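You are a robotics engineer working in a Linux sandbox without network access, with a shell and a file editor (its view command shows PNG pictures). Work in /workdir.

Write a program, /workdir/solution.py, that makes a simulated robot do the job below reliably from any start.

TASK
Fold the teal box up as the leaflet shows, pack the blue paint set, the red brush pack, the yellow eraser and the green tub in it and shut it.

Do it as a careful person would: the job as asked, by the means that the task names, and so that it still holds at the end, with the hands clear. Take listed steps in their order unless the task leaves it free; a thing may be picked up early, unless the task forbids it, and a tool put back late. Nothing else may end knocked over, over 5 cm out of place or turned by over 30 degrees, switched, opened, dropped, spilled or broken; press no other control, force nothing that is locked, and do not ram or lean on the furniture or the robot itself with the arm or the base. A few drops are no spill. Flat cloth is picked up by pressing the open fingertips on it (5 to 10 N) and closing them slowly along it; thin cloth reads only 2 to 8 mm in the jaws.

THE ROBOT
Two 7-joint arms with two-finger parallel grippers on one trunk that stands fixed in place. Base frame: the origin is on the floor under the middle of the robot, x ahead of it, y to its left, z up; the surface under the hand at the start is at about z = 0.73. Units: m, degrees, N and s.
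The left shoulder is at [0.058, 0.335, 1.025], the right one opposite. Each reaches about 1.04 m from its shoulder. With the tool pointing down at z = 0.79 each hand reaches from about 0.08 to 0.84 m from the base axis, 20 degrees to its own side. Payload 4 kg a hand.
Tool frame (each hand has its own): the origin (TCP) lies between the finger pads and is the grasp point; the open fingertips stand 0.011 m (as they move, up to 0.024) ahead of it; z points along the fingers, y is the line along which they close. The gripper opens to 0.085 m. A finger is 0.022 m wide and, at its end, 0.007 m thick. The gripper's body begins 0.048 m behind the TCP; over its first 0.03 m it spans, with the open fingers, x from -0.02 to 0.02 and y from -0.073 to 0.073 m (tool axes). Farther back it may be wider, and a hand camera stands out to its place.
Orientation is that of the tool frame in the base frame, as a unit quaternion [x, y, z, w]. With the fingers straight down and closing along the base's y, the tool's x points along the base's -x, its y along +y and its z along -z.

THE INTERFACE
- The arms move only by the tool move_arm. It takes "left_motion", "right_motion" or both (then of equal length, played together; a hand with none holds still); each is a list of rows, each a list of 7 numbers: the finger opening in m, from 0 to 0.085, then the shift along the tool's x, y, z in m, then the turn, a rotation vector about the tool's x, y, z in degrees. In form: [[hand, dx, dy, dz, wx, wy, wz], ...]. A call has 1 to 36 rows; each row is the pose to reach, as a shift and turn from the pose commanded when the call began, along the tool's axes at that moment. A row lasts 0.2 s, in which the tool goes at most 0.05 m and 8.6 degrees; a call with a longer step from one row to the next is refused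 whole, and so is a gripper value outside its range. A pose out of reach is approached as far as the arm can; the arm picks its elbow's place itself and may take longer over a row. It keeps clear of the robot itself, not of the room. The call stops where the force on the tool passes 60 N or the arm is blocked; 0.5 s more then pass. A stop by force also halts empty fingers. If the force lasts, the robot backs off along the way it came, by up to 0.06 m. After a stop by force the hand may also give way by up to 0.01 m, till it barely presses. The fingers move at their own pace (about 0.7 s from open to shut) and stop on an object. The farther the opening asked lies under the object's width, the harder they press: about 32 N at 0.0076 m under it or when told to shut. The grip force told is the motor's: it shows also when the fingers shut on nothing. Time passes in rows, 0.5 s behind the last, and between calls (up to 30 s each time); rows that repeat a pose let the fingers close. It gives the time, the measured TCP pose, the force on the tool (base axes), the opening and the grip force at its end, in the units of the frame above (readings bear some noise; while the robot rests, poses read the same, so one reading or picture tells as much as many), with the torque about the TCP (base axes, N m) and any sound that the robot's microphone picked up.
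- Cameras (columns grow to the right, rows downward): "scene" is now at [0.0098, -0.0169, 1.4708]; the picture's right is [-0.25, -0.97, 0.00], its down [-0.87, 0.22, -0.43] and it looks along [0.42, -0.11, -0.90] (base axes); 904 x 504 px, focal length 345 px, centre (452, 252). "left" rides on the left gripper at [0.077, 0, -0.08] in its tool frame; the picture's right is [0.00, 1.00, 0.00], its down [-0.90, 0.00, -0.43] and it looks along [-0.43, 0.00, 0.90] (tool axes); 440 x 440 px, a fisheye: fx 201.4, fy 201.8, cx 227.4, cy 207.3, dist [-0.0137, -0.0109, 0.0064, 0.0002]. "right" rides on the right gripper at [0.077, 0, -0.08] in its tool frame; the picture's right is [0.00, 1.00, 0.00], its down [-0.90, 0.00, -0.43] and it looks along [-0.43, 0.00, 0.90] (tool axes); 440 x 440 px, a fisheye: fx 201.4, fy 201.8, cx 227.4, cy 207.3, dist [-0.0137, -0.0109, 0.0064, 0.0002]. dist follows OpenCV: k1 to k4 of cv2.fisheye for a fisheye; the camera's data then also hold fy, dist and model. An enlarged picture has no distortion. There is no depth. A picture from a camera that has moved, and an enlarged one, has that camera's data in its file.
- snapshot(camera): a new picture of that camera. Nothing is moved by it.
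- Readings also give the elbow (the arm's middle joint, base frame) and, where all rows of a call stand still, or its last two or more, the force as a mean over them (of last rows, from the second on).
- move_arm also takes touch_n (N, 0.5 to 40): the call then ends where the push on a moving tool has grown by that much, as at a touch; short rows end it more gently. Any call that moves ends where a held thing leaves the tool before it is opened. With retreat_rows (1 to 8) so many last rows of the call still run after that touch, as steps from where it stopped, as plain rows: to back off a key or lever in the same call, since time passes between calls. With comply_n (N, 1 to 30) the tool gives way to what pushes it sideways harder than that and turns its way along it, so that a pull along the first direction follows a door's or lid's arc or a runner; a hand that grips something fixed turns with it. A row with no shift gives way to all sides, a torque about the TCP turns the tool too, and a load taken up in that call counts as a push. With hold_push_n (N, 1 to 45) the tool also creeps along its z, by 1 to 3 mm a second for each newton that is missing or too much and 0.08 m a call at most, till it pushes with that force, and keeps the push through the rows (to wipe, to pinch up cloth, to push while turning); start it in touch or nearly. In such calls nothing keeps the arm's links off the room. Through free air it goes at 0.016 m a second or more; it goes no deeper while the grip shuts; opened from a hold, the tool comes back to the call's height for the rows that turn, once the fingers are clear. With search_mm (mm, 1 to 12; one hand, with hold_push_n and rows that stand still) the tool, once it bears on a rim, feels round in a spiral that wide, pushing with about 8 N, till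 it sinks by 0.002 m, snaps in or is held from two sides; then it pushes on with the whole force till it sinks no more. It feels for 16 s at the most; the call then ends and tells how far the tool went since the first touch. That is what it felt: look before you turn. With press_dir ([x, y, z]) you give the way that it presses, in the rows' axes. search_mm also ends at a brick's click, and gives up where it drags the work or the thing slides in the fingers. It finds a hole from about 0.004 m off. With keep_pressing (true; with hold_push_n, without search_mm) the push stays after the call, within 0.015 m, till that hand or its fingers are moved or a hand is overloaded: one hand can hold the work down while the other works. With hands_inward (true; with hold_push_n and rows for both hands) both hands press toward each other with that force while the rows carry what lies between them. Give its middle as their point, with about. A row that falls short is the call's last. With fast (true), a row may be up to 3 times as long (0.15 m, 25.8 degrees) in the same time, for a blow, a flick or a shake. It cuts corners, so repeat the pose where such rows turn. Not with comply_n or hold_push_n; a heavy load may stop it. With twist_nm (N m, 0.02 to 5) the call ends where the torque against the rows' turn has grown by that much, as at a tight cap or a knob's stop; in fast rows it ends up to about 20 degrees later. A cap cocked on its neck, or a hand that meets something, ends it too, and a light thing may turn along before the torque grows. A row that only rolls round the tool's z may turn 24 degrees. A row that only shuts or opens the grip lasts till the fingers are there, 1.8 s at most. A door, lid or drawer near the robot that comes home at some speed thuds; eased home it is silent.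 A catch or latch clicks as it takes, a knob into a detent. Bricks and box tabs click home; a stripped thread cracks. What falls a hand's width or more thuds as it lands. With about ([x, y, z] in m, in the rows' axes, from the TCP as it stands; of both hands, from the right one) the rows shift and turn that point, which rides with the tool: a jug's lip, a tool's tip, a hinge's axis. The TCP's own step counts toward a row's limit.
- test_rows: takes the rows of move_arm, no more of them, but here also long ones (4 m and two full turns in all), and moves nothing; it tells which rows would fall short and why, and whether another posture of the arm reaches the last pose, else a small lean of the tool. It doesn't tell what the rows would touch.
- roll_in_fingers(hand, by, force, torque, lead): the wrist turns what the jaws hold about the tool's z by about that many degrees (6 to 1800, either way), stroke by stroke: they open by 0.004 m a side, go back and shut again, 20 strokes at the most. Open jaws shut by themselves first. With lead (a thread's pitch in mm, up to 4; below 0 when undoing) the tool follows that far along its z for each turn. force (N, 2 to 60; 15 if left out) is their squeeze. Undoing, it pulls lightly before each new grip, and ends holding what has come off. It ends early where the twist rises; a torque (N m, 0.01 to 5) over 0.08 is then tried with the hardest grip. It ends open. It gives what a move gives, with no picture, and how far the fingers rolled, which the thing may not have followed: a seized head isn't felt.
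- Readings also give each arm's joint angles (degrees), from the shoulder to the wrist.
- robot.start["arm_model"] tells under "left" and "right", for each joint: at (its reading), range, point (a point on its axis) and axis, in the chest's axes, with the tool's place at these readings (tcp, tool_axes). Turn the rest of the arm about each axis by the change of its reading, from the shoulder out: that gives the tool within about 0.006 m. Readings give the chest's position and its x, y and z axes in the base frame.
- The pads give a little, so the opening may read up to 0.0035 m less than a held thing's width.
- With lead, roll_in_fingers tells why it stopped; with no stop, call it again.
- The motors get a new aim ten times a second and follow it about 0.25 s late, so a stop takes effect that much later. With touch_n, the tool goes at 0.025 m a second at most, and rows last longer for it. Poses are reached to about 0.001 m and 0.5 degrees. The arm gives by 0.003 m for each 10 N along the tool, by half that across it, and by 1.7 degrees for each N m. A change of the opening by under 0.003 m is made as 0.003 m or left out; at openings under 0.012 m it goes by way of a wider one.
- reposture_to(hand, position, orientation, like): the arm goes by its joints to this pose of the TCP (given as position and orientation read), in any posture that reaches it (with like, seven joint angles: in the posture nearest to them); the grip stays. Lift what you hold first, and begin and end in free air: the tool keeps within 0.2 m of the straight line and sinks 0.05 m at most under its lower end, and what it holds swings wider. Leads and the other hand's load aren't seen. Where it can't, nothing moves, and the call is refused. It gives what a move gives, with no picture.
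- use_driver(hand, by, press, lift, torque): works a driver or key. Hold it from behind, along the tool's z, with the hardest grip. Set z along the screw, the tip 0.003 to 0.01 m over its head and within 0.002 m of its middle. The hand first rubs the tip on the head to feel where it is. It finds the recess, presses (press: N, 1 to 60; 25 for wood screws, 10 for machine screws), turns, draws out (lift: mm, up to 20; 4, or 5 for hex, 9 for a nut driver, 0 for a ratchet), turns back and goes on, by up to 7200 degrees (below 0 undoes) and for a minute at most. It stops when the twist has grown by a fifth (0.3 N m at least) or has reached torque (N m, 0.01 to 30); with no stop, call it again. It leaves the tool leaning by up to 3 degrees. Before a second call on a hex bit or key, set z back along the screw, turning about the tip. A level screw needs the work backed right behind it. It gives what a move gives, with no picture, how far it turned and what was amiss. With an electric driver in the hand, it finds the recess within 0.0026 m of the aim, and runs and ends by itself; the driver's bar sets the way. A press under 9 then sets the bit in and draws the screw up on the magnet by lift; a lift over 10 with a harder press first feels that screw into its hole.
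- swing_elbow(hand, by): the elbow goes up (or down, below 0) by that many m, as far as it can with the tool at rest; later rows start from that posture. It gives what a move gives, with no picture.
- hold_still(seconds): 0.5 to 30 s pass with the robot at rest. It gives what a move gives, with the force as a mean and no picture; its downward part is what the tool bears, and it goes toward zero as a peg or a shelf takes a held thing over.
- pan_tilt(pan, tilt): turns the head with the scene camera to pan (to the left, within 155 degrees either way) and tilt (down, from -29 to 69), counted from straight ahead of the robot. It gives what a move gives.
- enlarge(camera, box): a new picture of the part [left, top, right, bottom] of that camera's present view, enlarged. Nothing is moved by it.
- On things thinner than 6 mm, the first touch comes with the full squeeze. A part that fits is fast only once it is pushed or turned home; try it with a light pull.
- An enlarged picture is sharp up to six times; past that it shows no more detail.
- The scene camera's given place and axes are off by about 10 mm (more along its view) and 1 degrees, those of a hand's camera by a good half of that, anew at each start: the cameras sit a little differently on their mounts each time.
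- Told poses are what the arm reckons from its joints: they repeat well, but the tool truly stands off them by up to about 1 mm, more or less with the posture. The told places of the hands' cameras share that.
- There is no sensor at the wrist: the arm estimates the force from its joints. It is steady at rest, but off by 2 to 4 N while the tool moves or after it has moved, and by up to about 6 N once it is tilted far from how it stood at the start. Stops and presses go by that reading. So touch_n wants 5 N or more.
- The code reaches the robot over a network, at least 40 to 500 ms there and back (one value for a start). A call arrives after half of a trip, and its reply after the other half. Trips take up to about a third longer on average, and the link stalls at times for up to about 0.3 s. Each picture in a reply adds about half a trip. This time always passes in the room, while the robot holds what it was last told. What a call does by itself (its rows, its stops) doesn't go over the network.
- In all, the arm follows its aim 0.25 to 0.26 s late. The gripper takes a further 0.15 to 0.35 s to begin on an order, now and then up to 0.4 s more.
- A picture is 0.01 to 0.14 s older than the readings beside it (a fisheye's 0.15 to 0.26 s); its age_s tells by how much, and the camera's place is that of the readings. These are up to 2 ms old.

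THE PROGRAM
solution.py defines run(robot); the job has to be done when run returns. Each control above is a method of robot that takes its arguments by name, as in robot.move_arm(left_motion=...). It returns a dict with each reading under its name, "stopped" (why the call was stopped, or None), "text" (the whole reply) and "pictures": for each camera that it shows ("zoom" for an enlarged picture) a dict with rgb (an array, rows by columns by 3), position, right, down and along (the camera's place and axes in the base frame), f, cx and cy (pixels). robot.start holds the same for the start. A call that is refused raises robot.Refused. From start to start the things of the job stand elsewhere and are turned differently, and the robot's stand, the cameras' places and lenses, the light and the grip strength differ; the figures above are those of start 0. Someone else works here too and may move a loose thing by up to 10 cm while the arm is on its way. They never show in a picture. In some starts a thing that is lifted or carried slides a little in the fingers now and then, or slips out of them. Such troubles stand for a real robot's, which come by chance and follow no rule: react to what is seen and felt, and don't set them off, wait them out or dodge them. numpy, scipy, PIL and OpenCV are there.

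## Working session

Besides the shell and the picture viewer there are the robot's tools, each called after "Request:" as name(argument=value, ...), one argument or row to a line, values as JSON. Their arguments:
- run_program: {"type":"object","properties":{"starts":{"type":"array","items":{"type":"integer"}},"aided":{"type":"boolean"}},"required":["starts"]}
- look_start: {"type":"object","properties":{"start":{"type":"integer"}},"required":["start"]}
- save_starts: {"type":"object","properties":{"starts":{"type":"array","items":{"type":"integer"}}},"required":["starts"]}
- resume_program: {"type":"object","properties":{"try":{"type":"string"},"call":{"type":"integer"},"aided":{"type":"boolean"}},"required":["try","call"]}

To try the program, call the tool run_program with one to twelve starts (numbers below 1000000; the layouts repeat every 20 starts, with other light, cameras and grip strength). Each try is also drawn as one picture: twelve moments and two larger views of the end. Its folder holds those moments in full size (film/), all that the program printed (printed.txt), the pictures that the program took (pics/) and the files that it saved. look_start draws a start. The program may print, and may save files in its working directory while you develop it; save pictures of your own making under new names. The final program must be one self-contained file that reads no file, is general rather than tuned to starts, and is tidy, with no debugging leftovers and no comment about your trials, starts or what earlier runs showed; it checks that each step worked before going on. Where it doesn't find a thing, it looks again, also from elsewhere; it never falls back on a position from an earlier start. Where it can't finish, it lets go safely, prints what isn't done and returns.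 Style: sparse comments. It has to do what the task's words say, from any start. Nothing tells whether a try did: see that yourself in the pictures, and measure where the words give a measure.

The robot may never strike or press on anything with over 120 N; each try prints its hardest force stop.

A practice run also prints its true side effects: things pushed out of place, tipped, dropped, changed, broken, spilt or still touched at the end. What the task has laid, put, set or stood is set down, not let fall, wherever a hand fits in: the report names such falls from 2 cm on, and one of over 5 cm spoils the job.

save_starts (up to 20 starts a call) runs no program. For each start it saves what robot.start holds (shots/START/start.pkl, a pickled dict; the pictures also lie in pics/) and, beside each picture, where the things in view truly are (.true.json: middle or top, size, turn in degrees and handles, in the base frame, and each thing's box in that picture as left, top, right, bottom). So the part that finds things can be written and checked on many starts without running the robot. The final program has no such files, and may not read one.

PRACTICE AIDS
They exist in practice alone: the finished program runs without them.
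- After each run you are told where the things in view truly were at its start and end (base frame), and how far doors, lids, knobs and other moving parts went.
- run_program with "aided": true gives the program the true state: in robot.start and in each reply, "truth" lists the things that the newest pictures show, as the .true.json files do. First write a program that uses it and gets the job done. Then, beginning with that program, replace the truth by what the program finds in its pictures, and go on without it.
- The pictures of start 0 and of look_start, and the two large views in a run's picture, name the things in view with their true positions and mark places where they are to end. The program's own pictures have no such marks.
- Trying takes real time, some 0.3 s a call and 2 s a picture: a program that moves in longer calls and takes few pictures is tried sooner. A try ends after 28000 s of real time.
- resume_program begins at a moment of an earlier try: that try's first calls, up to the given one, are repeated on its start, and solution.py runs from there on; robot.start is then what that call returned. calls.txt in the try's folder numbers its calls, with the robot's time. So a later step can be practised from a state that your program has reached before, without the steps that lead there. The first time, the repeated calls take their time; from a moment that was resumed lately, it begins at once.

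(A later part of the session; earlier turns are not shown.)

View /workdir/tmp/a.png

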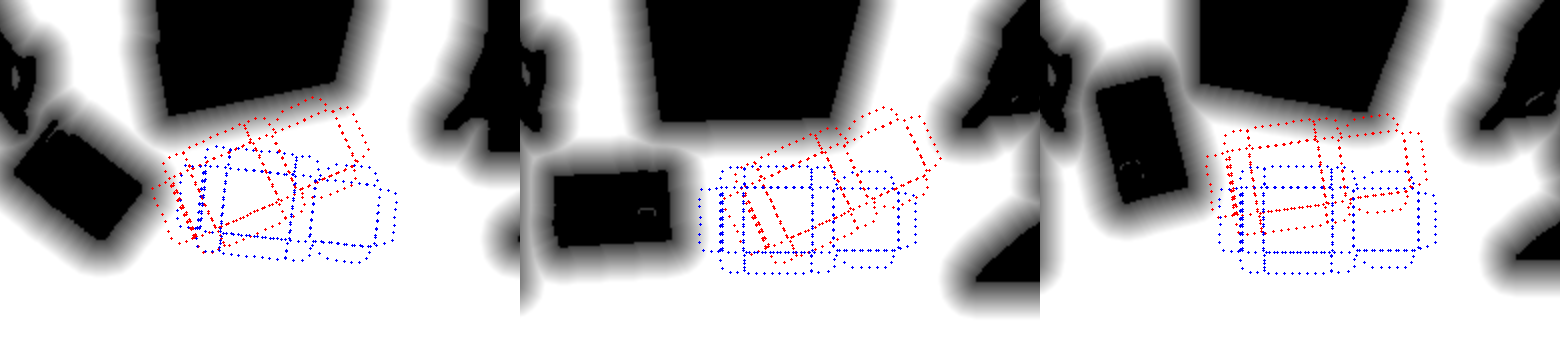

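```bash
cd /workdir && wc -l src/*.py && cat src/a_core.py
```

```text
  202 src/a_core.py
  103 src/b_model.py
  116 src/c_eyes.py
  168 src/c_view.py
  686 src/d_job.py
   30 src/e_run.py
   11 src/mk.py
   56 src/t_truth.py
  142 src/z_dev.py
 1514 total
"""Folds the teal box as its leaflet shows, packs the four goods and shuts it.

Box frame (mm): origin on the table under the middle of the floor, Y toward the front wall,
X along that wall and away from the robot.
"""
import re
from itertools import permutations, product

import cv2
import numpy as np
from scipy.ndimage import map_coordinates
from scipy.optimize import least_squares
from scipy.spatial.transform import Rotation as Rot

HANDS = ('left', 'right')
END = {'left': 1, 'right': -1}
SHOULDER = {h: np.array([0.058, 0.335 * END[h], 1.025]) for h in HANDS}
EX, EY, EZ = np.eye(3)


class Failed(Exception):
    pass


def sind(a):
    return np.sin(np.radians(a))


def cosd(a):
    return np.cos(np.radians(a))


def wrap(a, period=360):
    return (a + period / 2) % period - period / 2


def turn(axis, deg):
    return Rot.from_rotvec(np.asarray(axis) / np.linalg.norm(axis) * np.radians(deg)).as_matrix()


def tip_ahead(opening):
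    s = (opening / 2 - 0.0055) / 0.0575
    return 0.011 + 0.0575 * (np.sqrt(1 - s * s) - 0.766)


def stance(cam, lean=0.0, toward=0.0):
    """Fingers down, the hand's camera at heading cam, the hand leaning toward heading toward."""
    x = turn(EZ, cam) @ EX
    return turn(turn(EZ, toward) @ EY, lean) @ np.column_stack([x, np.cross(-EZ, x), -EZ])


class Pose:
    def __init__(self, p, R, w):
        self.p, self.R, self.w = np.array(p, float), R, w

    def moved(self, d=(0, 0, 0), w=None):
        return Pose(self.p + d, self.R, self.w if w is None else w)

    def backed(self, d, w=None):
        return self.moved(-self.R[:, 2] * d, w)

    def angle(self, other):
        return np.degrees(Rot.from_matrix(self.R.T @ other.R).magnitude())

    def toward(self, other, t):
        r = Rot.from_matrix(self.R.T @ other.R).as_rotvec()
        return Pose(self.p + (other.p - self.p) * t, self.R @ Rot.from_rotvec(r * t).as_matrix(), other.w)


class Frame:
    def __init__(self, o, yaw):
        self.o, self.yaw, self.R = np.array(o, float), yaw, turn(EZ, yaw)

    def world(self, mm):
        return self.o + np.asarray(mm, float) @ self.R.T / 1000

    def local(self, p):
        return (np.asarray(p) - self.o) @ self.R * 1000

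    def toward(self, other, t):
        return Frame(self.o + (other.o - self.o) * t, self.yaw + wrap(other.yaw - self.yaw) * t)

    def near(self, other, mm, deg=180, period=360):
        return np.linalg.norm(self.local(other.o)[:2]) < mm and abs(wrap(self.yaw - other.yaw, period)) <= deg

    def tip(self, mm, R, w=0.0, at=(0, 0, 0)):
        """The pose that brings at (mm, tool axes, from between the fingertips) to mm."""
        R = self.R @ R
        return Pose(self.world(mm) - R @ (np.array(at) / 1000 + EZ * tip_ahead(w)), R, w)


def elbow(h, pose, swivel):
    """Where the elbow is when it is swung swivel degrees outward from its highest place."""
    arm = pose.backed(0.31).p - SHOULDER[h]
    reach, out = np.linalg.norm(arm), np.cross(EZ, arm) / np.linalg.norm(arm[:2])
    along = min(0.421, (reach ** 2 + 0.421 ** 2 - 0.314 ** 2) / 2 / reach)
    side = np.cross(arm / reach, out) * cosd(swivel) + out * END[h] * sind(swivel)
    return SHOULDER[h] + arm / reach * along + side * np.sqrt(0.421 ** 2 - along ** 2)


class Rig:
    """Moves the hands through absolute poses."""

    def __init__(self, robot):
        self.robot, self.last = robot, robot.start
        self.cmd = {h: self.measured(h) for h in HANDS}

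    def measured(self, h):
        r = self.last
        return Pose(r[h + '_position'], Rot.from_quat(r[h + '_orientation']).as_matrix(), r[h + '_grip_width'])

    def force(self, h):
        return np.array(self.last[h + '_wrist_force'])

    def lag(self, h):
        """How far the hand is pushed off its commanded place, in mm."""
        return (self.measured(h).p - self.cmd[h].p) * 1000

    def sync(self, *hands):
        for h in hands or HANDS:
            self.cmd[h] = self.measured(h).moved(w=self.cmd[h].w)

    def wait(self, seconds):
        self.last = self.robot.hold_still(seconds=seconds)

    def rows(self, paths, step, deg):
        rows, at = {h: [] for h in paths}, self.cmd
        for i in range(max(map(len, paths.values()))):
            to = {h: p[min(i, len(p) - 1)] for h, p in paths.items()}
            n = max(max(np.linalg.norm(to[h].p - at[h].p) / step, at[h].angle(to[h]) / deg) for h in paths)
            n = max(1, int(np.ceil(n - 1e-6)))
            for h in paths:
                rows[h] += [at[h].toward(to[h], (j + 1) / n) for j in range(n)]
            at = to
        return rows

    def play(self, rows, options):
        motion = {}
        for h, poses in rows.items():
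            c, self.cmd[h] = self.cmd[h], poses[-1]
            motion[h + '_motion'] = [[float(np.clip(q.w, 0, 0.085)), *map(float, c.R.T @ (q.p - c.p)),
                                      *map(float, Rot.from_matrix(c.R.T @ q.R).as_rotvec(degrees=True))] for q in poses]
        self.last = self.robot.move_arm(**motion, **options)
        short = any(np.linalg.norm(self.lag(h)) > 8 + np.linalg.norm(self.force(h))
                    or self.measured(h).angle(self.cmd[h]) > 15 for h in rows)
        return self.last['stopped'] or short and 'out of reach'

    def go(self, left=None, right=None, step=0.03, deg=8.0, carrying=False, **options):
        """Returns False if the move was stopped or fell short."""
        paths = {h: p if isinstance(p, list) else [p] for h, p in zip(HANDS, (left, right)) if p is not None}
        for _ in range(40):
            rows, done = self.rows(paths, step, deg), 36
            why = self.play({h: r[:done] for h, r in rows.items()}, options)
            if why:
                row = re.search(r'row (\d+)', why)
                done = int(row.group(1)) - 1 if row else 0
                for h in paths:
                    self.cmd[h] = rows[h][min(done, len(rows[h]) - 1)]
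                # A stop also takes the push off the hand that holds the box down.
                pressing = {h: [self.cmd[h]] for h in HANDS if h not in paths and self.lag(h)[2] > 3}
                self.sync()
                if pressing and self.play(self.rows(pressing, 0.006, deg), {}):
                    self.sync()
                # Card that springs off a finger is told as a held thing leaving the tool.
                if carrying or 'left the tool' not in why:
                    return False
            paths = {h: r[done:] for h, r in rows.items()}
            if not any(paths.values()):
                return True
        return False

    def move(self, h, path, **options):
        return self.go(**{h: path}, **options)

    def both(self, pairs, **options):
        return self.go(**{h: [p[h] for p in pairs] for h in HANDS}, **options)

    def joints(self, h, pose, swivel, seed):
        model = self.robot.start['arm_model'][h]

        def misfit(q):
            R, t, places = np.eye(3), np.array(self.last['chest position']), []
            for point, axis, a in zip(np.array(model['point']), model['axis'], q - model['at']):
                places.append(R @ point + t)
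                R = R @ turn(axis, a)
                t = places[-1] - R @ point
            twist = Rot.from_matrix(R @ np.transpose(model['tool_axes']) @ pose.R.T).as_rotvec()
            return np.r_[R @ model['tcp'] + t - pose.p, 0.3 * twist, 0.1 * (places[3] - elbow(h, pose, swivel))]

        low, high = np.transpose(model['range'])
        return least_squares(misfit, np.clip(seed, low + 4, high - 4), bounds=(low + 3, high - 3)).x

    def reposture(self, h, pose, swivel, seed=(0, 40, 0, 90, 0, 60, 0)):
        self.last = self.robot.reposture_to(hand=h, position=pose.p.tolist(), like=self.joints(h, pose, swivel, seed).tolist(),
                                            orientation=Rot.from_matrix(pose.R).as_quat().tolist())
        self.sync(h)

    def set_elbow(self, h, swivel):
        """Swings the elbow back into place; over many moves it creeps toward the trunk and the other arm."""
        pose = self.measured(h)
        if np.linalg.norm(elbow(h, pose, swivel) - self.last[h + '_elbow']) > 0.055:
            self.reposture(h, pose, swivel, self.last[h + '_joint angles'])
```

```bash
cd /workdir && sed -n 1,520p src/d_job.py
```

```text
CAM = {'left': 90, 'right': -90}
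OTHER = {'left': 'right', 'right': 'left'}
SIDE = {'left': -1, 'right': 1}
SWIVEL = {'left': 12, 'right': 20}
BACK = np.array([0, -86.6, 1.3])
LID_FOR_WING = {-1: (39, 12), 1: (43, 14)}
ASIDE = {'left': Pose([0.43, 0.24, 1.04], stance(0), 0.0), 'right': Pose([0.43, -0.42, 1.04], stance(-90), 0.0)}


def strip(wall, top, inner, r=50.2):
    """(Y, Z) of the point r along the inner wall, for these folds of the front strip."""
    p, t = np.array([86.6, 1.3]), 0
    for length, a in ((51.2, wall), (6.7, top), (r, inner)):
        t += a
        p = p + length * np.array([cosd(t), sind(t)])
    return p


def strip_face(wall, top, inner, r):
    t = wall + top + inner
    return strip(wall, top, inner, r) + 1.3 * np.array([sind(t), -cosd(t)])


def ray(t):
    """The direction of a panel behind the floor that is folded up by t in all."""
    return np.array([0, -cosd(t), sind(t)])


def lid_point(back, lid, s):
    return BACK + ray(back) * 51.2 + ray(back + lid) * s


def axes(y, z):
    return np.column_stack([np.cross(y, z), y, z])


class Pad:
    """Poses for the outer finger's pad, d beyond a crease and z above the table."""

    def __init__(self, box, crease, out, cam):
        self.box, self.crease, self.out, self.R = box, np.array(crease, float), out, stance(cam)
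        self.side = np.sign(self.R[:, 1] @ out)

    def __call__(self, d, z, lean=12):
        R = turn(np.cross(EZ, self.out), lean) @ self.R
        return self.box.tip(self.crease + self.out * d + EZ * z, R, 0.03, [0, self.side * 15, 0])

    def angle(self, pose):
        p = self.box.local(pose.p + pose.R @ [0, self.side * pose.w / 2, tip_ahead(pose.w)]) - self.crease
        return np.degrees(np.arctan2(p[2] - 1.3, p @ self.out)) - 2


def pads(box, x, z, y=0, lean=12, cams=(-90, -90)):
    return {h: Pad(box, (0, y, 0), SIDE[h] * EX, cam)(x, z, lean) for h, cam in zip(HANDS, cams)}


def on_flap(box, back, lid, flap, w=0.0):
    t = back + lid + flap
    return box.tip(lid_point(back, lid, 163) + ray(t) * 21, axes(-ray(t + 90), -ray(t))).moved(w=w)


def on_wing(box, back, lid, s, a, tilt=25, w=0.0):
    up, inside = ray(back + lid), ray(back + lid + 90)
    out, normal = s * EX * cosd(a) + inside * sind(a), inside * cosd(a) - s * EX * sind(a)
    z = -(up * cosd(tilt) + out * sind(tilt))
    return box.tip(lid_point(back, lid, 140.3) + s * 77.5 * EX + out * 43 + z * 21, axes(-normal, z)).moved(w=w)


def strain(h, pose):
    """By how many mm the wrist is out of easy reach or roll, or the left one too near the right upper arm."""
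    wrist = pose.backed(0.31).p
    arm = wrist - SHOULDER[h]
    reach, roll = np.linalg.norm(arm), np.arctan2(*pose.R[1::-1, 0]) - np.arctan2(*arm[1::-1])
    over = max(0, reach - 0.695, 0.275 - reach) + 0.1 * max(0, abs(roll) - 3)
    if h == 'left':
        over += max(0, 0.155 - np.linalg.norm(wrist[:2] - [0.11, -0.31])) + max(0, 0.15 - wrist[0])
    return over * 1000


def grip_strain(box, grip):
    """The strain of taking the blank by its sides, for which the arms cross."""
    poses, arms = pads(box, 142, 25, *grip), []
    for h, q in poses.items():
        joints = SHOULDER[h], elbow(h, q, {**SWIVEL, 'right': 35}[h]), q.backed(0.31).p, q.backed(0.1).p
        arms.append(np.linspace(joints[:-1], joints[1:], 12).reshape(-1, 3))
    gap = np.linalg.norm(arms[0][:, None] - arms[1], axis=2).min() * 1000
    return sum(strain(h, q) for h, q in poses.items()) + max(0, 120 - gap)


RIM = np.vstack([p.points[::4] for p in PANELS.values()])
ELBOW_ROOM = np.vstack([RIM, [(170, y, 0) for y in (-60, -30, 0)], [(150, y, 0) for y in (-115, 115)], [(0, 213, 0)]])


def workplace(table):
    """Where the blank has room all round, its floor is on the table and both hands reach their work."""
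    def cost(box):
        overhang = table.edge + 0.03 - box.world([(-81.5, -86, 0), (-81.5, 86, 0)])[:, 0].min()
        folded_arm = 0.38 - np.linalg.norm((box.o - SHOULDER['right'])[:2])
        return (2 * max(0, 15 - table.room(box.world(ELBOW_ROOM)).min()) + 1000 * max(0, overhang)
                + sum(strain('right', q) for q in [on_flap(box, 0, 20, 0).backed(0.05)]
                      + [on_wing(box, *lid, s, 0) for s, lid in LID_FOR_WING.items()])
                + sum(strain('left', box.tip(*q)) for q in (([0, 50, 45], stance(0)), ([121, 118, 14], stance(0, 18, 90))))
                + 500 * max(0, folded_arm) + grip_strain(box, (35, 12))
                + 40 * np.linalg.norm(box.o[:2] - [0.45, -0.19]) + 0.1 * abs(box.yaw))

    return min((Frame([x, y, table.z], yaw) for x in np.arange(0.38, 0.53, 0.01) for y in np.arange(-0.27, -0.11, 0.015)
                for yaw in range(-12, 13, 3)), key=cost)


def route(table, start, goal, grip):
    """The blank's poses on the way that keeps it clearest of the other things."""
    def way(via, n):
        return [a.toward(b, (i + 1) / n) for a, b in ((start, via), (via, goal)) for i in range(n)]

    def cost(via):
        return (sum(max(0, 15 - table.room(at.world(RIM)).min()) for at in way(via, 4)) + 3 * grip_strain(via, grip)
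                + 50 * np.linalg.norm(via.o - middle.o) + 0.05 * abs(via.yaw - middle.yaw))

    middle, shifts = start.toward(goal, 0.5), np.arange(-0.06, 0.061, 0.02)
    return way(min((Frame(middle.o + [x, y, 0], start.toward(goal, t).yaw)
                    for x in shifts for y in shifts for t in (0, 0.5, 1)), key=cost), 10)


class Job:
    def __init__(self, robot):
        self.robot, self.g, self.eyes = robot, Rig(robot), Eyes(robot)
        self.box, self.table, self.fold = None, None, dict(FLAT)
        self.unpacked, self.taken_at = list(GOODS), None

    def look(self, *names):
        """Finds the box anew and measures the folds named; tells whether the box is still where it was."""
        before, self.box = self.box, self.eyes.find_box(self.box, self.fold, names)
        return self.box.near(before, 8, 4)

    def hand_view(self, h):
        return self.eyes.view(h, self.g.measured(h).R)

    def park(self, *hands):
        paths = {}
        for h in hands or HANDS:
            c = self.g.cmd[h]
            paths[h] = [c.moved(EZ * max(0, self.box.o[2] + 0.11 - c.p[2])),
                        self.box.tip([0, END[h] * 170, 110], stance(CAM[h]), c.w)]
        self.g.go(**paths)
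        self.g.sync(*paths)
        for h in paths:
            self.g.set_elbow(h, SWIVEL[h])

    def hold(self, h, x, y, lean=20, force=18, brace=(0, 0, 0)):
        """Holds the box down by its floor, braced against a push to come; the arm's give keeps up the force."""
        g = self.g
        at = lambda z: self.box.tip([x, y, CARD + 11 * sind(lean) + z], stance(CAM[h], lean, CAM[h]), 0.05)
        for _ in range(3):
            g.move(h, at(75))
            if self.look():
                break
        g.move(h, at(7))
        g.sync(h)
        idle = g.force(h)[2]
        g.move(h, at(-8), step=0.005)
        more = np.clip((force / max(g.force(h)[2] - idle, 4) - 1) * max(g.lag(h)[2], 4), -3, 16)
        g.move(h, [at(-8 - more), at(-8 - more).moved(self.box.R @ brace / 1000)], step=0.005)
        if g.lag(h)[2] < 3:
            raise Failed('holding the box down')
        self.look()

    def aside(self):
        for h in HANDS:
            self.g.move(h, ASIDE[h])
            self.g.set_elbow(h, SWIVEL[h])
            if np.linalg.norm(self.g.measured(h).p - ASIDE[h].p) > 0.02:
                self.g.reposture(h, ASIDE[h], SWIVEL[h])

    def let_go(self):
        """Sets down what the left hand carries, frees both hands and takes them aside."""
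        g = self.g
        g.sync()
        self.put_back()
        for h in HANDS:
            q = g.cmd[h].moved(w=g.measured(h).w + 0.012)
            high = q.backed(0.05).p
            g.move(h, [q, q, q, q.backed(0.05), Pose([*high[:2], max(high[2], 0.97)], q.R, q.w)], step=0.02)
        self.aside()

    def feel_table(self, box):
        g = self.g
        g.go(right=[box.tip([0, 0, 200], stance(-90)), box.tip([0, 0, 35], stance(-90))])
        if g.go(right=box.tip([0, 0, -30], stance(-90)), step=0.003, touch_n=8):
            raise Failed('feeling the table')
        z = g.measured('right').p[2] - tip_ahead(0) - CARD / 1000
        g.go(right=g.cmd['right'].moved(EZ * 0.2))
        return z

    def survey(self):
        """Finds the blank, feels the table's height and calibrates the cameras on the blank."""
        g = self.g
        g.go(**{h: Pose([0.46, y, 1.04], g.cmd[h].R, 0.0) for h, y in zip(HANDS, (0.22, -0.3))})
        for h in HANDS:
            g.reposture(h, ASIDE[h], SWIVEL[h])
        self.robot.pan_tilt(pan=-10, tilt=60)
        z = self.feel_table(self.eyes.find_blank(0.73))
        for _ in range(3):
            g.go(**ASIDE)
            box = self.eyes.find_blank(z)
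            views = [('scene', self.eyes.zoom(box.world([0, -70, 0]), 400))]
            for h, stands in (('right', ((-10, -40, -220), (-100, -20, -150), (-100, -20, 20), (-10, -60, -60), (80, -20, -60))),
                              ('left', ((0, -40, 90), (-90, -20, 110)))):
                for cam, x, y in stands:
                    place = [np.clip(box.o[0] + x / 1000, 0.39, 0.52), box.o[1] + y / 1000, z + 0.22]
                    g.move(h, Pose(place, stance(cam), 0.0))
                    views.append((h, self.hand_view(h)))
                g.move(h, ASIDE[h])
            self.box = self.eyes.calibrate(box, views[::-1])
            if self.box:
                self.table = Table(self.eyes.view('scene'), z)
                return
        raise Failed('measuring the blank')

    def shove(self, side, y, by, w):
        """Pushes the blank by its near or its far edge with the right hand's fingers, w apart."""
        g, edge = self.g, 133 if y > -142 else 120
        at = lambda d, z: self.box.tip([side * (edge + d), y, z], stance(0, 20, 90 + 90 * side), w, [-side * 11, 0, 0])
        g.go(right=[at(-70, 130), at(12, 25)])
        g.sync('right')
        g.go(right=[at(12, -1), at(-by, -1), at(10 - by, 25)], step=0.007)
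        g.go(right=at(-edge, 130))

    def carry(self, way, grip):
        """Squeezes the flat blank between one pad of each hand and slides it along way."""
        g, box = self.g, self.box
        if g.both([pads(box, 142, 25, *grip)]):
            g.sync()
            g.both([pads(box, 141, -2.2, *grip)], step=0.01)
            g.both([pads(box, 127, -2.2, *grip), pads(box, 124.5, 6, *grip)], step=0.004)
            lag = {h: g.lag(h) @ box.R for h in HANDS}
            # The pads skim the table, and hop over its front edge.
            skim = lambda h, q: q.moved(EZ * (1.3 - lag[h][2] + 3 * (abs(q.p[0] - self.table.edge) < 0.025)) / 1000)
            if lag['right'][0] - lag['left'][0] > 5 and g.both(
                    [{h: skim(h, q) for h, q in pads(at, 124.5, 0, *grip).items()} for at in way], step=0.008, deg=2):
                self.box = way[-1]
        shifted = lambda h, *mm: g.cmd[h].moved(self.box.R @ mm / 1000)
        g.go(**{h: shifted(h, s * 17.5, 0, 0) for h, s in SIDE.items()}, step=0.006)
        g.go(left=[shifted('left', 0, 50, 15), shifted('left', 30, 130, 90)], right=shifted('right', 0, 0, 30))

    def place_blank(self):
        goal = workplace(self.table)
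        for tries in range(8):
            self.aside()
            self.look()
            if self.box.near(goal, *((10, 3) if tries < 5 else (30, 8))):
                return
            pinched = lambda y: max(0, 12 - self.table.room(self.box.world([(150, y, 0)]))[0])
            grip = min(product((0, 35, -35, 70, -70), (12, 8)), key=lambda k: (
                grip_strain(self.box, k) + grip_strain(goal, k) + pinched(k[0]) + abs(k[0]) / 50 - k[1] / 4))
            cramped, strained = goal.o[0] - self.box.o[0], grip_strain(self.box, grip) > 8
            if cramped > (0.02 if strained else 0.06):
                self.shove(-1, -70, 45, 0.075)
            elif strained and self.box.yaw > goal.yaw:
                self.shove(1, -235, np.clip(5 * (self.box.yaw - goal.yaw), 50, 100), 0.0)
            else:
                self.g.go(right=self.box.tip([60, -40, 130], stance(-90), 0.03))
                self.g.set_elbow('right', 40)
                self.g.both([pads(self.box, 142, 50, *grip)])
                if self.look():
                    self.carry(route(self.table, self.box, goal, grip), grip)
        raise Failed('laying the blank straight')

    def crease(self, name, bend, top, most, want, least, *also):
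        """Bends a panel to top, and farther each time till it springs back to no less than want."""
        for _ in range(4):
            before = self.fold[name]
            if before >= want:
                break
            bend(top)
            self.look(*also, name)
            if before >= least and top == most:
                break
            if self.fold[name] > 55:
                top = min(top + (want + 3 - self.fold[name]) / 0.7, most)
        if self.fold[name] < least:
            raise Failed('folding the ' + name.rstrip('+-'))

    def crack(self, h, pad, length):
        """Starts a flat panel up by its edge, pushing hard enough along it that the pad can't slip."""
        g = self.g
        for r in length - np.array([14, 14, 17]):
            g.move(h, pad(length + 9, 25))
            g.sync(h)
            g.move(h, [pad(length + 8, -2.2), pad(length - 7, -2.2)], step=0.006)
            g.move(h, [pad(r * cosd(a), 2 + r * sind(a)) for a in np.linspace(0, 62, 5)], step=0.003)
            lifted = g.lag(h) @ self.box.R @ pad.out > 1.5
            if lifted:
                g.wait(3)
            g.move(h, [pad(length + 9, 35), pad(length + 9, 25)], step=0.015)
            if lifted:
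                break
        g.sync(h)

    def bend_side(self, h, name, top):
        g, s = self.g, SIDE[h]
        g.move(h, Pad(self.box, [s * 81.5, END[h] * 35, 0], s * EX, CAM[h])(60, 90))
        self.hold(OTHER[h], -s * 18, -END[h] * 55, force=30, brace=({-1: -6, 1: 2}[s], 0, 0))
        pad = Pad(self.box, [s * 81.5, END[h] * 35, 0], s * EX, CAM[h])
        edge = lambda a: pad(51.2 * cosd(a) - 7, 1 + 46 * (sind(a) - sind(12)))
        face = lambda a: pad(40 * cosd(a), 1.3 + 40 * sind(a), 15)
        if self.fold[name] < 9:
            self.crack(h, pad, 51.2)
        else:
            g.move(h, [pad(60, 90), pad(60, 30)])
        if self.fold[name] < 55:
            g.move(h, [pad(59, 1), pad(45, 1)], step=0.007)
            g.move(h, [edge(a) for a in (24, 36, 48, 60)], step=0.005)
        aim = top + 6
        g.move(h, [face(a) for a in np.linspace(80, aim, 6)], step=0.008)
        for _ in range(3):
            short = top - pad.angle(g.measured(h))
            if short < 1.5:
                break
            aim = min(aim + 2.2 * short, top + 30)
            g.move(h, face(aim), step=0.005)
        g.wait(10)
        g.move(h, [face(a) for a in np.linspace(aim, 80, 4)[1:]] + [pad(20, 80)], step=0.015)
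        self.park()

    def fold_sides(self):
        for h, name, top in zip(HANDS, ('side-', 'side+'), (145, 141)):
            self.crease(name, lambda top: self.bend_side(h, name, top), top, 154, 81, 74)

    def bend_ear(self, h, s, top):
        g, e = self.g, END[h]

        def at(a, off=0, up=0):
            along, normal = np.array([-s * sind(a), e * cosd(a), 0]), np.array([s * cosd(a), e * sind(a), 0])
            half = 1.3 + abs(normal @ R[:, 0]) * 11 + abs(normal @ R[:, 1]) * 10
            return self.box.tip([s * 81.5, e * 83.3, 14 + up] + along * 44 + normal * (half + off), R)

        for lean in (0, 6, 12, 18):
            R = stance(0, lean, 90) if h == 'left' else stance(0, lean / 2, 0)
            if strain(h, at(-15, 16)) < 5:
                break
        g.move(h, [at(-15, 16, 70), at(-15, 16)])
        g.move(h, [at(a) for a in np.linspace(-10, top, 11)], step=0.015)
        g.wait(7)
        g.move(h, [at(a) for a in np.linspace(top, 65, 5)] + [at(65, 0, 70)], step=0.02)
        g.move(h, self.box.tip([0, e * 190, 110], stance(0)))

    def fold_ear_pair(self, h, names):
        self.hold(OTHER[h], 0, *{'left': (-50, 25, 15), 'right': (28, 25, 15)}[h])
        for name in names:
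            self.crease(name, lambda top: self.bend_ear(h, 1 if '+' in name else -1, top),
                        152 if h == 'left' else 158, 168, 80, 70, PANELS[name].parent)
        self.park()

    def straighten_sides(self):
        at = lambda x, z: pads(self.box, x, z, 30, cams=CAM.values())
        self.g.both([at(105, 80), at(105, 38)])
        self.g.both([at(78, 38)] * 3 + [at(105, 38), at(105, 80)], step=0.01)
        self.park()
        self.look('side-', 'side+')

    def fold_ears(self):
        self.fold_ear_pair('left', ('front ear-', 'front ear+'))
        self.fold_ear_pair('right', ('back ear-', 'back ear+'))
        self.look()
        self.straighten_sides()

    def raise_front(self):
        g = self.g
        pad = Pad(self.box, (0, 0, 0), EY, 0)
        g.go(left=pad(204, 90))
        if self.fold['front'] < 10:
            self.crack('left', Pad(self.box, (0, 141, 0), EY, 0), 53.7)
        g.go(left=[pad(204, 25), pad(202, 2), pad(188, 2)], step=0.007)
        g.go(left=[pad(*strip(1.7 * u, 8 + u, 8 + u) - [6 - 0.3 * u, 12]) for u in (4, 8, 12, 16, 20)], step=0.007)
        g.go(left=[pad(*strip_face(a, b, b, 39), 15) for a, b in ((55, 22), (75, 20), (90, 22))], step=0.007)
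        g.go(left=[pad(*strip_face(a, 5, b, 39), 15) for a, b in ((70, 35), (45, 25))] + [pad(175, 80), pad(230, 120)],
             step=0.015)
        g.sync('left')
        self.fold['inner'] = 30
        self.look('front')
        return self.fold['front'] > 28

    def bend_top(self, r):
        """Folds the wall's narrow top, which only gives to a push close to its own crease."""
        g, (wall, top, inner) = self.g, (self.fold[n] for n in ('front', 'top', 'inner'))
        edge = lambda p, lean=0: self.box.tip([0, *p], stance(90, lean, 90), 0.0, [-11, 0, 0])
        first, lean = strip_face(wall, top, inner, r), max(0, 101 - wall - top - inner)
        g.go(left=[edge(first + (40, 75), lean), edge(first + (16, 3), lean)])
        g.sync('left')
        g.go(left=[edge(strip_face(wall + (93 - wall) * t, top + 3 * t, inner + 5 * t, r), lean * (1 - t))
                   for t in np.linspace(0, 1, 6)], step=0.005)
        g.go(left=[edge(p) for p in ((76, 61), (73, 56), (71, 51), (70, 46), (70, 31))], step=0.003)
        g.wait(6)
        height = 31 + g.lag('left')[2]
        g.go(left=[edge((68, 60)), edge((75, 90)), edge((120, 125))], step=0.015)
        if 48 < height < 57:
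            self.fold['top'] = 50
            return True
        self.park('left')
        self.look('front')
        return False

    def roll_front(self):
        """One pad stands the wall up while the other sweeps the inner wall down, till its tabs catch in the slots."""
        g = self.g
        astride = lambda y, z, w, lean=0: self.box.tip([0, y, z], stance(0, lean, 90), w / 1000, [0, -w / 2, 0])
        g.go(left=[astride(205, 105, 50, 35), astride(205, 40, 50, 35)])
        g.sync('left')
        g.go(left=[astride(140, 40, 50, 35), astride(90, 44, 50, 35)], step=0.01)
        g.go(left=[astride(89, 42, 45, 24), astride(89, 40, 39, 12), astride(89, 38, 34)], step=0.008, deg=4)
        g.go(left=[astride(89, 22, 34), astride(89, 17, 29), astride(89, 17, 23), astride(89, 19, 17)], step=0.002)
        g.go(left=astride(89, 20, 0))
        g.wait(2)
        g.go(left=astride(89, -3, 0), step=0.005)
        g.wait(3)
        g.go(left=[astride(93, 8, 24)] * 3 + [astride(93, 110, 24)], step=0.015)
        g.sync('left')

    def seat_front(self):
        """Presses the tabs home; tells whether the wall is down at its right height."""
        g = self.g
        over = lambda z: self.box.tip([0, 82, z], stance(90))
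        g.go(left=[over(100), over(62)])
        g.sync('left')
        g.go(left=over(30), step=0.003)
        g.wait(4)
        height = 30 + g.lag('left')[2]
        g.go(left=over(110))
        return height < 55.5

    def front_stands(self):
        self.park('left')
        self.fold.update(top=80, inner=95)
        self.look('front')
        return self.fold['front'] > 75

    def fold_front(self):
        self.hold('right', 0, -26, 33, 30, (0, 3, 0))
        if self.fold['front'] < 28 and not any(self.raise_front() for _ in range(3)):
            raise Failed('raising the front wall')
        if self.fold['top'] < 30 and not any(self.bend_top(r) for r in (9, 11, 13)):
            raise Failed("folding the front wall's top")
        for _ in range(4):
            self.roll_front()
            if self.front_stands() and self.seat_front() and self.front_stands():
                self.fold.update(front=90, top=90, inner=90)
                self.park()
                return
        raise Failed('locking the front wall')

    def lid_folds(self):
        return np.array([self.fold[n] for n in ('back', 'lid', 'flap')])

    def pinch(self, pose):
        """Shuts the right hand's fingers; tells whether there is card between them."""
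        self.g.go(right=pose.moved(w=0.0))
        return 0.0012 < self.g.measured('right').w < 0.008

    def lift_lid(self):
        """Bends the lid up from the table, so that fingers fit round its flap."""
        g, pad = self.g, Pad(self.box, BACK * EY, -EY, 0)
        arc = lambda a: pad(51 + 199 * cosd(a), 51.2 * sind(min(0.4 * a, 5)) + 199 * sind(a))
        g.go(right=[pad(266, 100), pad(266, 25)])
        g.sync('right')
        g.go(right=[pad(265, -2.2), pad(251, -2.2)], step=0.006)
        g.go(right=[arc(a) for a in range(5, 56, 5)], step=0.012)
        g.wait(2)
        g.go(right=[arc(a) for a in (48, 40, 32, 25)] + [pad(267, 95), pad(287, 150)], step=0.012)

    def swing_back(self):
        g, start = self.g, self.lid_folds()
        q = on_flap(self.box, *start, 0.07)
        g.go(right=q.backed(0.05))
        g.sync('right')
        g.go(right=q, step=0.015)
        if self.pinch(q):
            g.go(right=[on_flap(self.box, a, 18, -a / 10) for a in np.linspace(start[0] + 10, 98, 10)], step=0.015)
            g.wait(2)
            g.go(right=[on_flap(self.box, a, 12, 0) for a in (85, 72, 60, 50, 42)], step=0.02)
            q = on_flap(self.box, 42, 12, 0, 0.085)
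        g.go(right=[q, q, q.backed(0.06)])

    def raise_back(self):
        ears = ('back ear-', 'back ear+')
        if self.fold['back'] < 10:
            self.look(*ears)
            if min(self.fold[n] for n in ears) < 80:
                self.fold_ear_pair('right', ears)
        self.hold('left', 0, 28, 25, 20)
        for _ in range(5):
            if self.fold['back'] + self.fold['lid'] < 15:
                self.lift_lid()
            else:
                self.swing_back()
            self.look('back', 'lid', 'flap')
            if self.fold['back'] > 25:
                return
        raise Failed('raising the back wall')

    def bend_wing(self, name, top):
        g, s, start, rest = self.g, 1 if '+' in name else -1, self.fold[name], self.lid_folds()[:2]
        rest += np.clip(LID_FOR_WING[s] - rest, -4, 4) * (start < 35)
        up, w = self.box.R @ ray(sum(rest)), 0.085 if start < 35 else 0.045
        q = on_wing(self.box, *rest, s, start, w=w)
        g.go(right=[on_wing(self.box, *rest, s, start, 3).moved(up * 0.085, w), q.moved(up * 0.025), q], step=0.025)
        if self.pinch(q):
            g.go(right=[on_wing(self.box, *LID_FOR_WING[s], s, a) for a in np.linspace(start, top, 17)], deg=6)
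            g.wait(12)
            g.go(right=[on_wing(self.box, *LID_FOR_WING[s], s, a) for a in np.linspace(top, 88, 6)])
            q = on_wing(self.box, *LID_FOR_WING[s], s, 88, w=0.035)
        g.go(right=[q, q, q.backed(0.03), q.moved(up * 0.11)], step=0.02)
        g.go(right=on_flap(self.box, 42, 12, 0, 0.085).backed(0.06))
        self.look('back', 'lid', name)

    def bend_flap(self, top):
        g, start = self.g, self.lid_folds()
        q = on_flap(self.box, *start, 0.085 if start[2] < 35 else 0.045)
        g.go(right=[q.backed(0.06), q], step=0.02)
```

```bash
cd /workdir && sed -n 520,700p src/d_job.py && cat src/e_run.py src/b_model.py
```

```text
        g.go(right=[q.backed(0.06), q], step=0.02)
        if self.pinch(q):
            g.go(right=[on_flap(self.box, *start + ([11, 0, top] - start) * t) for t in np.linspace(0, 1, 15)], deg=5)
            g.wait(8)
            g.go(right=[on_flap(self.box, 11 + 29 * t, 0, top + (85 - top) * t) for t in np.linspace(0, 1, 6)])
            q = on_flap(self.box, 40, 0, 85, 0.04)
        g.go(right=[q, q, q.backed(0.07)], step=0.02)
        g.go(right=self.box.tip([0, -330, 300], stance(0), 0.04))
        self.look('back', 'lid', 'flap')

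    def fold_lid(self):
        for name in ('wing-', 'wing+'):
            self.crease(name, lambda top: self.bend_wing(name, top), 153, 165, 84, 78)
        self.crease('flap', self.bend_flap, 140, 150, 70, 60)
        self.park('left')

    def grips(self, good, seen):
        """The poses that take and set down a good: upright, or leaning along it where the reach asks for that."""
        w, z = (seen.size[1] - 4) / 1000, max(6, seen.size[2] - 22)
        upright = good.round and seen.size == good.size
        options = []
        for cam, lean in product(range(0, 360, 30 if upright else 180), (0, -14, 14)):
            q = seen.at.tip([0, 0, z], stance(cam, lean, cam), w)
            p = self.box.tip([*good.place, z + CARD], stance(good.heading, lean, good.heading), w)
            heading, outboard = wrap(seen.at.yaw + cam), max(q.backed(0.31).p[1] + 0.05, q.p[1] + 0.1 * q.R[1, 0])
            options.append((sum(strain('left', pose.moved(EZ * 0.09)) for pose in (q, p)) + abs(lean) * 0.3
                            + max(0, heading - 110) + max(0, -130 - heading) + abs(heading) * 0.01
                            + 500 * max(0, outboard - 0.42), q, p))
        return min(options, key=lambda o: o[0])[1:]

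    def locate(self, good):
        """Looks for a good with the scene camera, then with the left hand's from several places."""
        z = self.box.o[2]
        for centre in ([0.53, 0.2, z], self.box.o):
            seen = self.eyes.find_good(good, self.eyes.zoom(np.array(centre), 430), z)
            if seen:
                return seen
        for x, y in ((0.5, 0.12), (0.45, 0.28), (0.62, 0.2), self.box.o[:2] + [0, 0.05]):
            self.g.go(left=Pose([x, y, z + 0.2], stance(0), 0.08))
            seen = self.eyes.find_good(good, self.hand_view('left'), z)
            if seen:
                return seen
        raise Failed('finding the ' + good.name)

    def holding(self):
        return self.g.measured('left').w > self.g.cmd['left'].w + 0.0015

    def release(self, wider):
        q = self.g.cmd['left'].moved(w=self.g.cmd['left'].w + wider)
        self.g.go(left=[q] * 3 + [q.moved(EZ * 0.09)], step=0.02)
        self.taken_at = None

    def put_back(self):
        """Sets a good that is still in the fingers down where it was taken."""
        g, q = self.g, self.taken_at
        if q and self.holding():
            g.go(left=q.moved(EZ * 0.065), carrying=True)
            g.go(left=g.cmd['left'].moved(EZ * -0.1), touch_n=8, carrying=True)
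            self.release(0.012)
        self.taken_at = None

    def pick(self, good, seen):
        """Takes a good after a close look at it; returns how it lay, or None."""
        g = self.g
        for _ in range(3):
            q = self.grips(good, seen)[0]
            g.go(left=q.moved(EZ * 0.09, q.w + 0.022))
            before, seen = seen, self.eyes.find_good(good, self.hand_view('left'), self.box.o[2])
            if not seen:
                return None
            if good.round and seen.size == good.size:
                seen.at = Frame(seen.at.o, before.at.yaw)
            if seen.at.near(before.at, 8, 8, 180):
                break
        q = self.grips(good, seen)[0]
        wide = q.w + (0.011 if self.inside(seen) else 0.023)
        if g.go(left=[q.moved(EZ * 0.05, wide), q.moved(w=wide)], step=0.015) and g.lag('left')[2] < 4:
            g.go(left=q)
            if self.holding():
                self.taken_at = q
                return seen
        g.go(left=[q.moved(w=wide)] * 3 + [q.moved(EZ * 0.09, wide)])
        return None

    def put(self, good, seen):
        """Carries the held good to its place and sets it down; tells whether it got there."""
        g = self.g
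        self.look()
        q, p = self.grips(good, seen)
        rise = EZ * (self.box.o[2] + 0.066 - seen.at.o[2])
        if not g.go(left=[q.moved(rise), p.moved(EZ * 0.0634)], carrying=True) or not self.holding():
            return False
        self.look()
        p = self.grips(good, seen)[1]
        g.go(left=p.moved(EZ * 0.0634))
        due = Frame(self.box.world([*good.place, 66]), self.box.yaw + good.heading)
        at = self.eyes.find_held(good, self.hand_view('left'), Seen(due, seen.size, 0))
        slid = due.local(at.o)[0]
        if abs(slid) > 4:
            p = p.moved(due.R[:, 0] * -slid / 1000)
        g.go(left=p.moved(EZ * 0.06), carrying=True)
        g.go(left=p, touch_n=8, carrying=True)
        if g.measured('left').p[2] > p.p[2] + 0.014:
            return False
        self.release(0.009)
        return True

    def inside(self, seen):
        return np.abs(self.box.local(seen.at.o)[:2]).max() < 75

    def in_place(self, good, seen):
        due = Frame(self.box.world([*good.place, 0]), self.box.yaw + good.heading)
        return seen.at.near(due, 10, 180 if good.round else 12, 180)

    def pack_good(self, good):
        seen = None
        for _ in range(6):
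            seen = seen or self.locate(good)
            if self.in_place(good, seen):
                return
            seen = self.pick(good, seen)
            if seen and self.put(good, seen):
                seen = self.eyes.find_good(good, self.hand_view('left'), self.box.o[2])
            else:
                seen = None
                self.put_back()
            if not seen:
                self.park('left')
        raise Failed('packing the ' + good.name)

    def pack(self):
        while self.unpacked:
            self.pack_good(self.unpacked[0])
            self.unpacked.pop(0)
            self.park('left')

    def shut(self):
        self.look('back', 'lid', 'flap', 'wing-', 'wing+')
        g, box = self.g, self.box
        push = lambda p, lean: box.tip(p, stance(-90, lean, -90), 0, [-11, 0, 0])
        behind = lambda back, lid, s: lid_point(back, lid, s) - ray(back + lid + 90) * 1.3
        front = lambda y, z: box.tip([0, y, z], stance(90, 35, 90), 0.06, [-11, 0, 0])
        tuck = lambda y, z: box.tip([0, y, z], stance(0, 15, 90), 0.06, [0, -30, 0])
        rising = np.linspace(np.minimum(self.lid_folds()[:2], (20, 24)), (35, 30), 5)
        under = [behind(b, a, 163) - EZ * 18 for b, a in rising]
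        g.go(left=[front(110, 110), front(100, 38), front(88.5, 38)],
             right=[push([0, -330, 200], 0), push([0, -330, max(10, under[0][2] - 4)], 0)], step=0.02)
        g.go(right=[push(p, 0) for p in under], step=0.015)
        g.go(right=[push(behind(36, 28, 140), 35), push(behind(38, 26, 90), 52), push(behind(42, 22, 15), 52)],
             step=0.015, deg=5)
        g.go(right=[push(behind(b, 20, 8), lean) for b, lean in ((55, 42), (68, 32), (80, 22), (88, 15))]
             + [push(behind(88, 20, 8) + EY * 5, 15)], step=0.008)
        g.wait(4)
        g.go(right=[push(behind(91, a, s), lean)
                    for a, s, lean in ((25, 40, 15), (35, 45, 15), (45, 48, 15), (55, 55, 20), (66, 72, 30))], step=0.008)
        g.go(left=[front(130, 60), tuck(170, 110), tuck(110, 135)])
        g.go(left=tuck(100, 97), step=0.008)
        g.go(right=[push([0, -70, 110], 30), push([0, -110, 70], 20), push([0, -105, 30], 20), push([0, -88.5, 30], 20)],
             step=0.02)
        g.go(left=[tuck(y, z) for y, z in ((88, 88), (78, 78), (74, 70), (74, 59))], step=0.005)
        g.go(left=[tuck(y, z) for y, z in ((110, 59), (112, 45), (112, 34))], step=0.006)
        g.wait(3)
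        g.go(left=[tuck(115, 100), tuck(220, 150)], right=[push([0, -120, 40], 20), push([0, -220, 150], 10)])
        g.wait(3)
        self.look('back', 'lid')
        if self.fold['back'] < 80 or self.fold['back'] + self.fold['lid'] < 174:
            raise Failed('shutting the lid')


STEPS = (('find the blank', Job.survey), ('lay it straight', Job.place_blank), ('fold the sides up', Job.fold_sides),
         ('fold the ears in', Job.fold_ears), ('roll the front wall over', Job.fold_front),
         ('raise the back wall', Job.raise_back), ("fold the lid's wings and flap", Job.fold_lid),
         ('pack the goods', Job.pack), ('shut the box', Job.shut))


def attempt(job, step):
    """Tries a step up to three times, with the hands taken clear after each failure."""
    for _ in range(3):
        try:
            step(job)
            return True
        except (Failed, job.robot.Refused) as trouble:
            print('Trouble:', trouble)
        try:
            job.let_go()
        except job.robot.Refused as trouble:
            print('Trouble:', trouble)
    return False


def run(robot):
    job = Job(robot)
    for i, (_, step) in enumerate(STEPS):
        if not attempt(job, step):
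            print('Not done:', '; '.join(name for name, _ in STEPS[i:]))
            return
    print('The box is folded, packed and shut.')


CARD = 2.6
EAR_FOOT = 85


def mirrored(half):
    return [(-x, y) for x, y in half[:1]] + half + [(-x, y) for x, y in half[:0:-1]]


def blank():
    """name: (parent, outline as it lies flat); an outline runs anticlockwise and begins with its crease."""
    shapes = {
        'floor': (None, mirrored([(81.5, -86.6), (81.5, 86.6)])),
        'front': ('floor', mirrored([(82, 86.6), (82, 137.8)])),
        'top': ('front', mirrored([(82, 137.8), (82, 144.5)])),
        'inner': ('top', mirrored([(78.5, 144.5), (76.5, 194.7), (63, 194.7), (61, 197.2), (28, 197.2), (26, 194.7)])),
        'back': ('floor', mirrored([(-82, -86.6), (-82, -137.7)])),
        'lid': ('back', mirrored([(-77.5, -137.7), (-77.5, -300.7)])),
        'flap': ('lid', mirrored([(-72.4, -300.7), (-60.4, -343.7)]))}
    ear = lambda end: [(EAR_FOOT, 83.3), (130.8, 83.3), (130.8, end - 20), (120, end), (EAR_FOOT, end)]
    for s, tag in ((-1, '-'), (1, '+')):
        for name, parent, outline, e in (
                ('side', 'floor', [(81.5, 83.3), (81.5, -83.3), (132.7, -83.3), (132.7, 83.3)], 1),
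                ('front ear', 'side' + tag, ear(143.7), 1), ('back ear', 'side' + tag, ear(141.5), -1),
                ('wing', 'lid', [(77.5, -142.7), (77.5, -295), (120, -278), (120, -190), (109.5, -170.7),
                                 (101.5, -158.2), (91.5, -148.2)], 1)):
            points = [(s * x, e * y) for x, y in outline]
            shapes[name + tag] = parent, points if s * e > 0 else points[1::-1] + points[:1:-1]
    return shapes


class Panel:
    def __init__(self, parent, outline):
        corners = np.array([(x, y, CARD / 2) for x, y in outline])
        self.parent, self.pivot, self.axis = parent, corners[0], corners[1] - corners[0]
        points, tangents = [], []
        for a, b in zip(corners, np.roll(corners, -1, 0)):
            if abs(a[0]) == abs(b[0]) == EAR_FOOT:
                continue
            length = np.linalg.norm(b - a)
            for s in np.linspace(0, 1, int(length / 5) + 2)[1:-1]:
                points.append(a + (b - a) * s)
                tangents.append((b - a) / length)
        self.points, self.tangents = np.array(points), np.array(tangents)


PANELS = {name: Panel(*shape) for name, shape in blank().items()}
FLAT = dict.fromkeys(PANELS, 0.0)


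def descendants(name):
    return [name] + [d for n, p in PANELS.items() if p.parent == name for d in descendants(n)]


def outline(box, fold, eye, names=PANELS):
    """Points on the edges of the faces that look toward eye, the edges' directions and their outward normals."""
    placed = {'floor': (np.eye(3), np.zeros(3))}

    def place(name):
        if name not in placed:
            panel = PANELS[name]
            (R, t), bend = place(panel.parent), turn(panel.axis, fold[name])
            placed[name] = R @ bend, t + R @ (panel.pivot - bend @ panel.pivot)
        return placed[name]

    parts, eye = [], box.local(eye)
    for name in names:
        (R, t), panel = place(name), PANELS[name]
        points, tangents = panel.points @ R.T + t, panel.tangents @ R.T
        face = R[:, 2] * np.sign(R[:, 2] @ (eye - points[0]))
        parts.append((points + face * CARD / 2, tangents, panel.tangents[:, [1, 0, 2]] * [1, -1, 0] @ R.T))
    points, tangents, normals = map(np.vstack, zip(*parts))
    return box.world(points), tangents @ box.R.T, normals @ box.R.T


class Good:
    """size is (along the fingers' width, between the fingers, height); place and heading are in the box frame."""

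    def __init__(self, name, size, place, heading, hues, saturation):
        self.name, self.size, self.place, self.heading = name, size, place, heading
        self.hues, self.saturation, self.round = hues, saturation, size[0] == size[1]

    def postures(self):
        """Its size upright, then as it may lie after a fall."""
        if self.round:
            return [self.size, self.size[::-1]]
        return [self.size] + [s for s in permutations(self.size) if s[0] > s[1] and s[2] != self.size[2] and s[2] < 40]

    def corners(self, size):
        x, y, z = np.array(size) / 2
        ring = [(cosd(a), sind(a)) for a in range(0, 360, 15)]
        if not self.round:
            return np.array(list(product((-x, x), (-y, y), (0, 2 * z))))
        if size == self.size:
            return np.array([(x * c, y * s, h) for c, s in ring for h in (0, 2 * z)])
        return np.array([(end, y * c, z + z * s) for c, s in ring for end in (-x, x)])


GOODS = (Good('red brush pack', (128, 26, 18), (0, -57), 0, (-12, 18), 0.42),
         Good('blue paint set', (112, 52, 21), (0, -3), 0, (205, 250), 0.33),
         Good('yellow eraser', (34, 44, 18), (-28, 47), 90, (41, 62), 0.62),
         Good('green tub', (36, 36, 37), (29, 47), 90, (85, 146), 0.2))
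```

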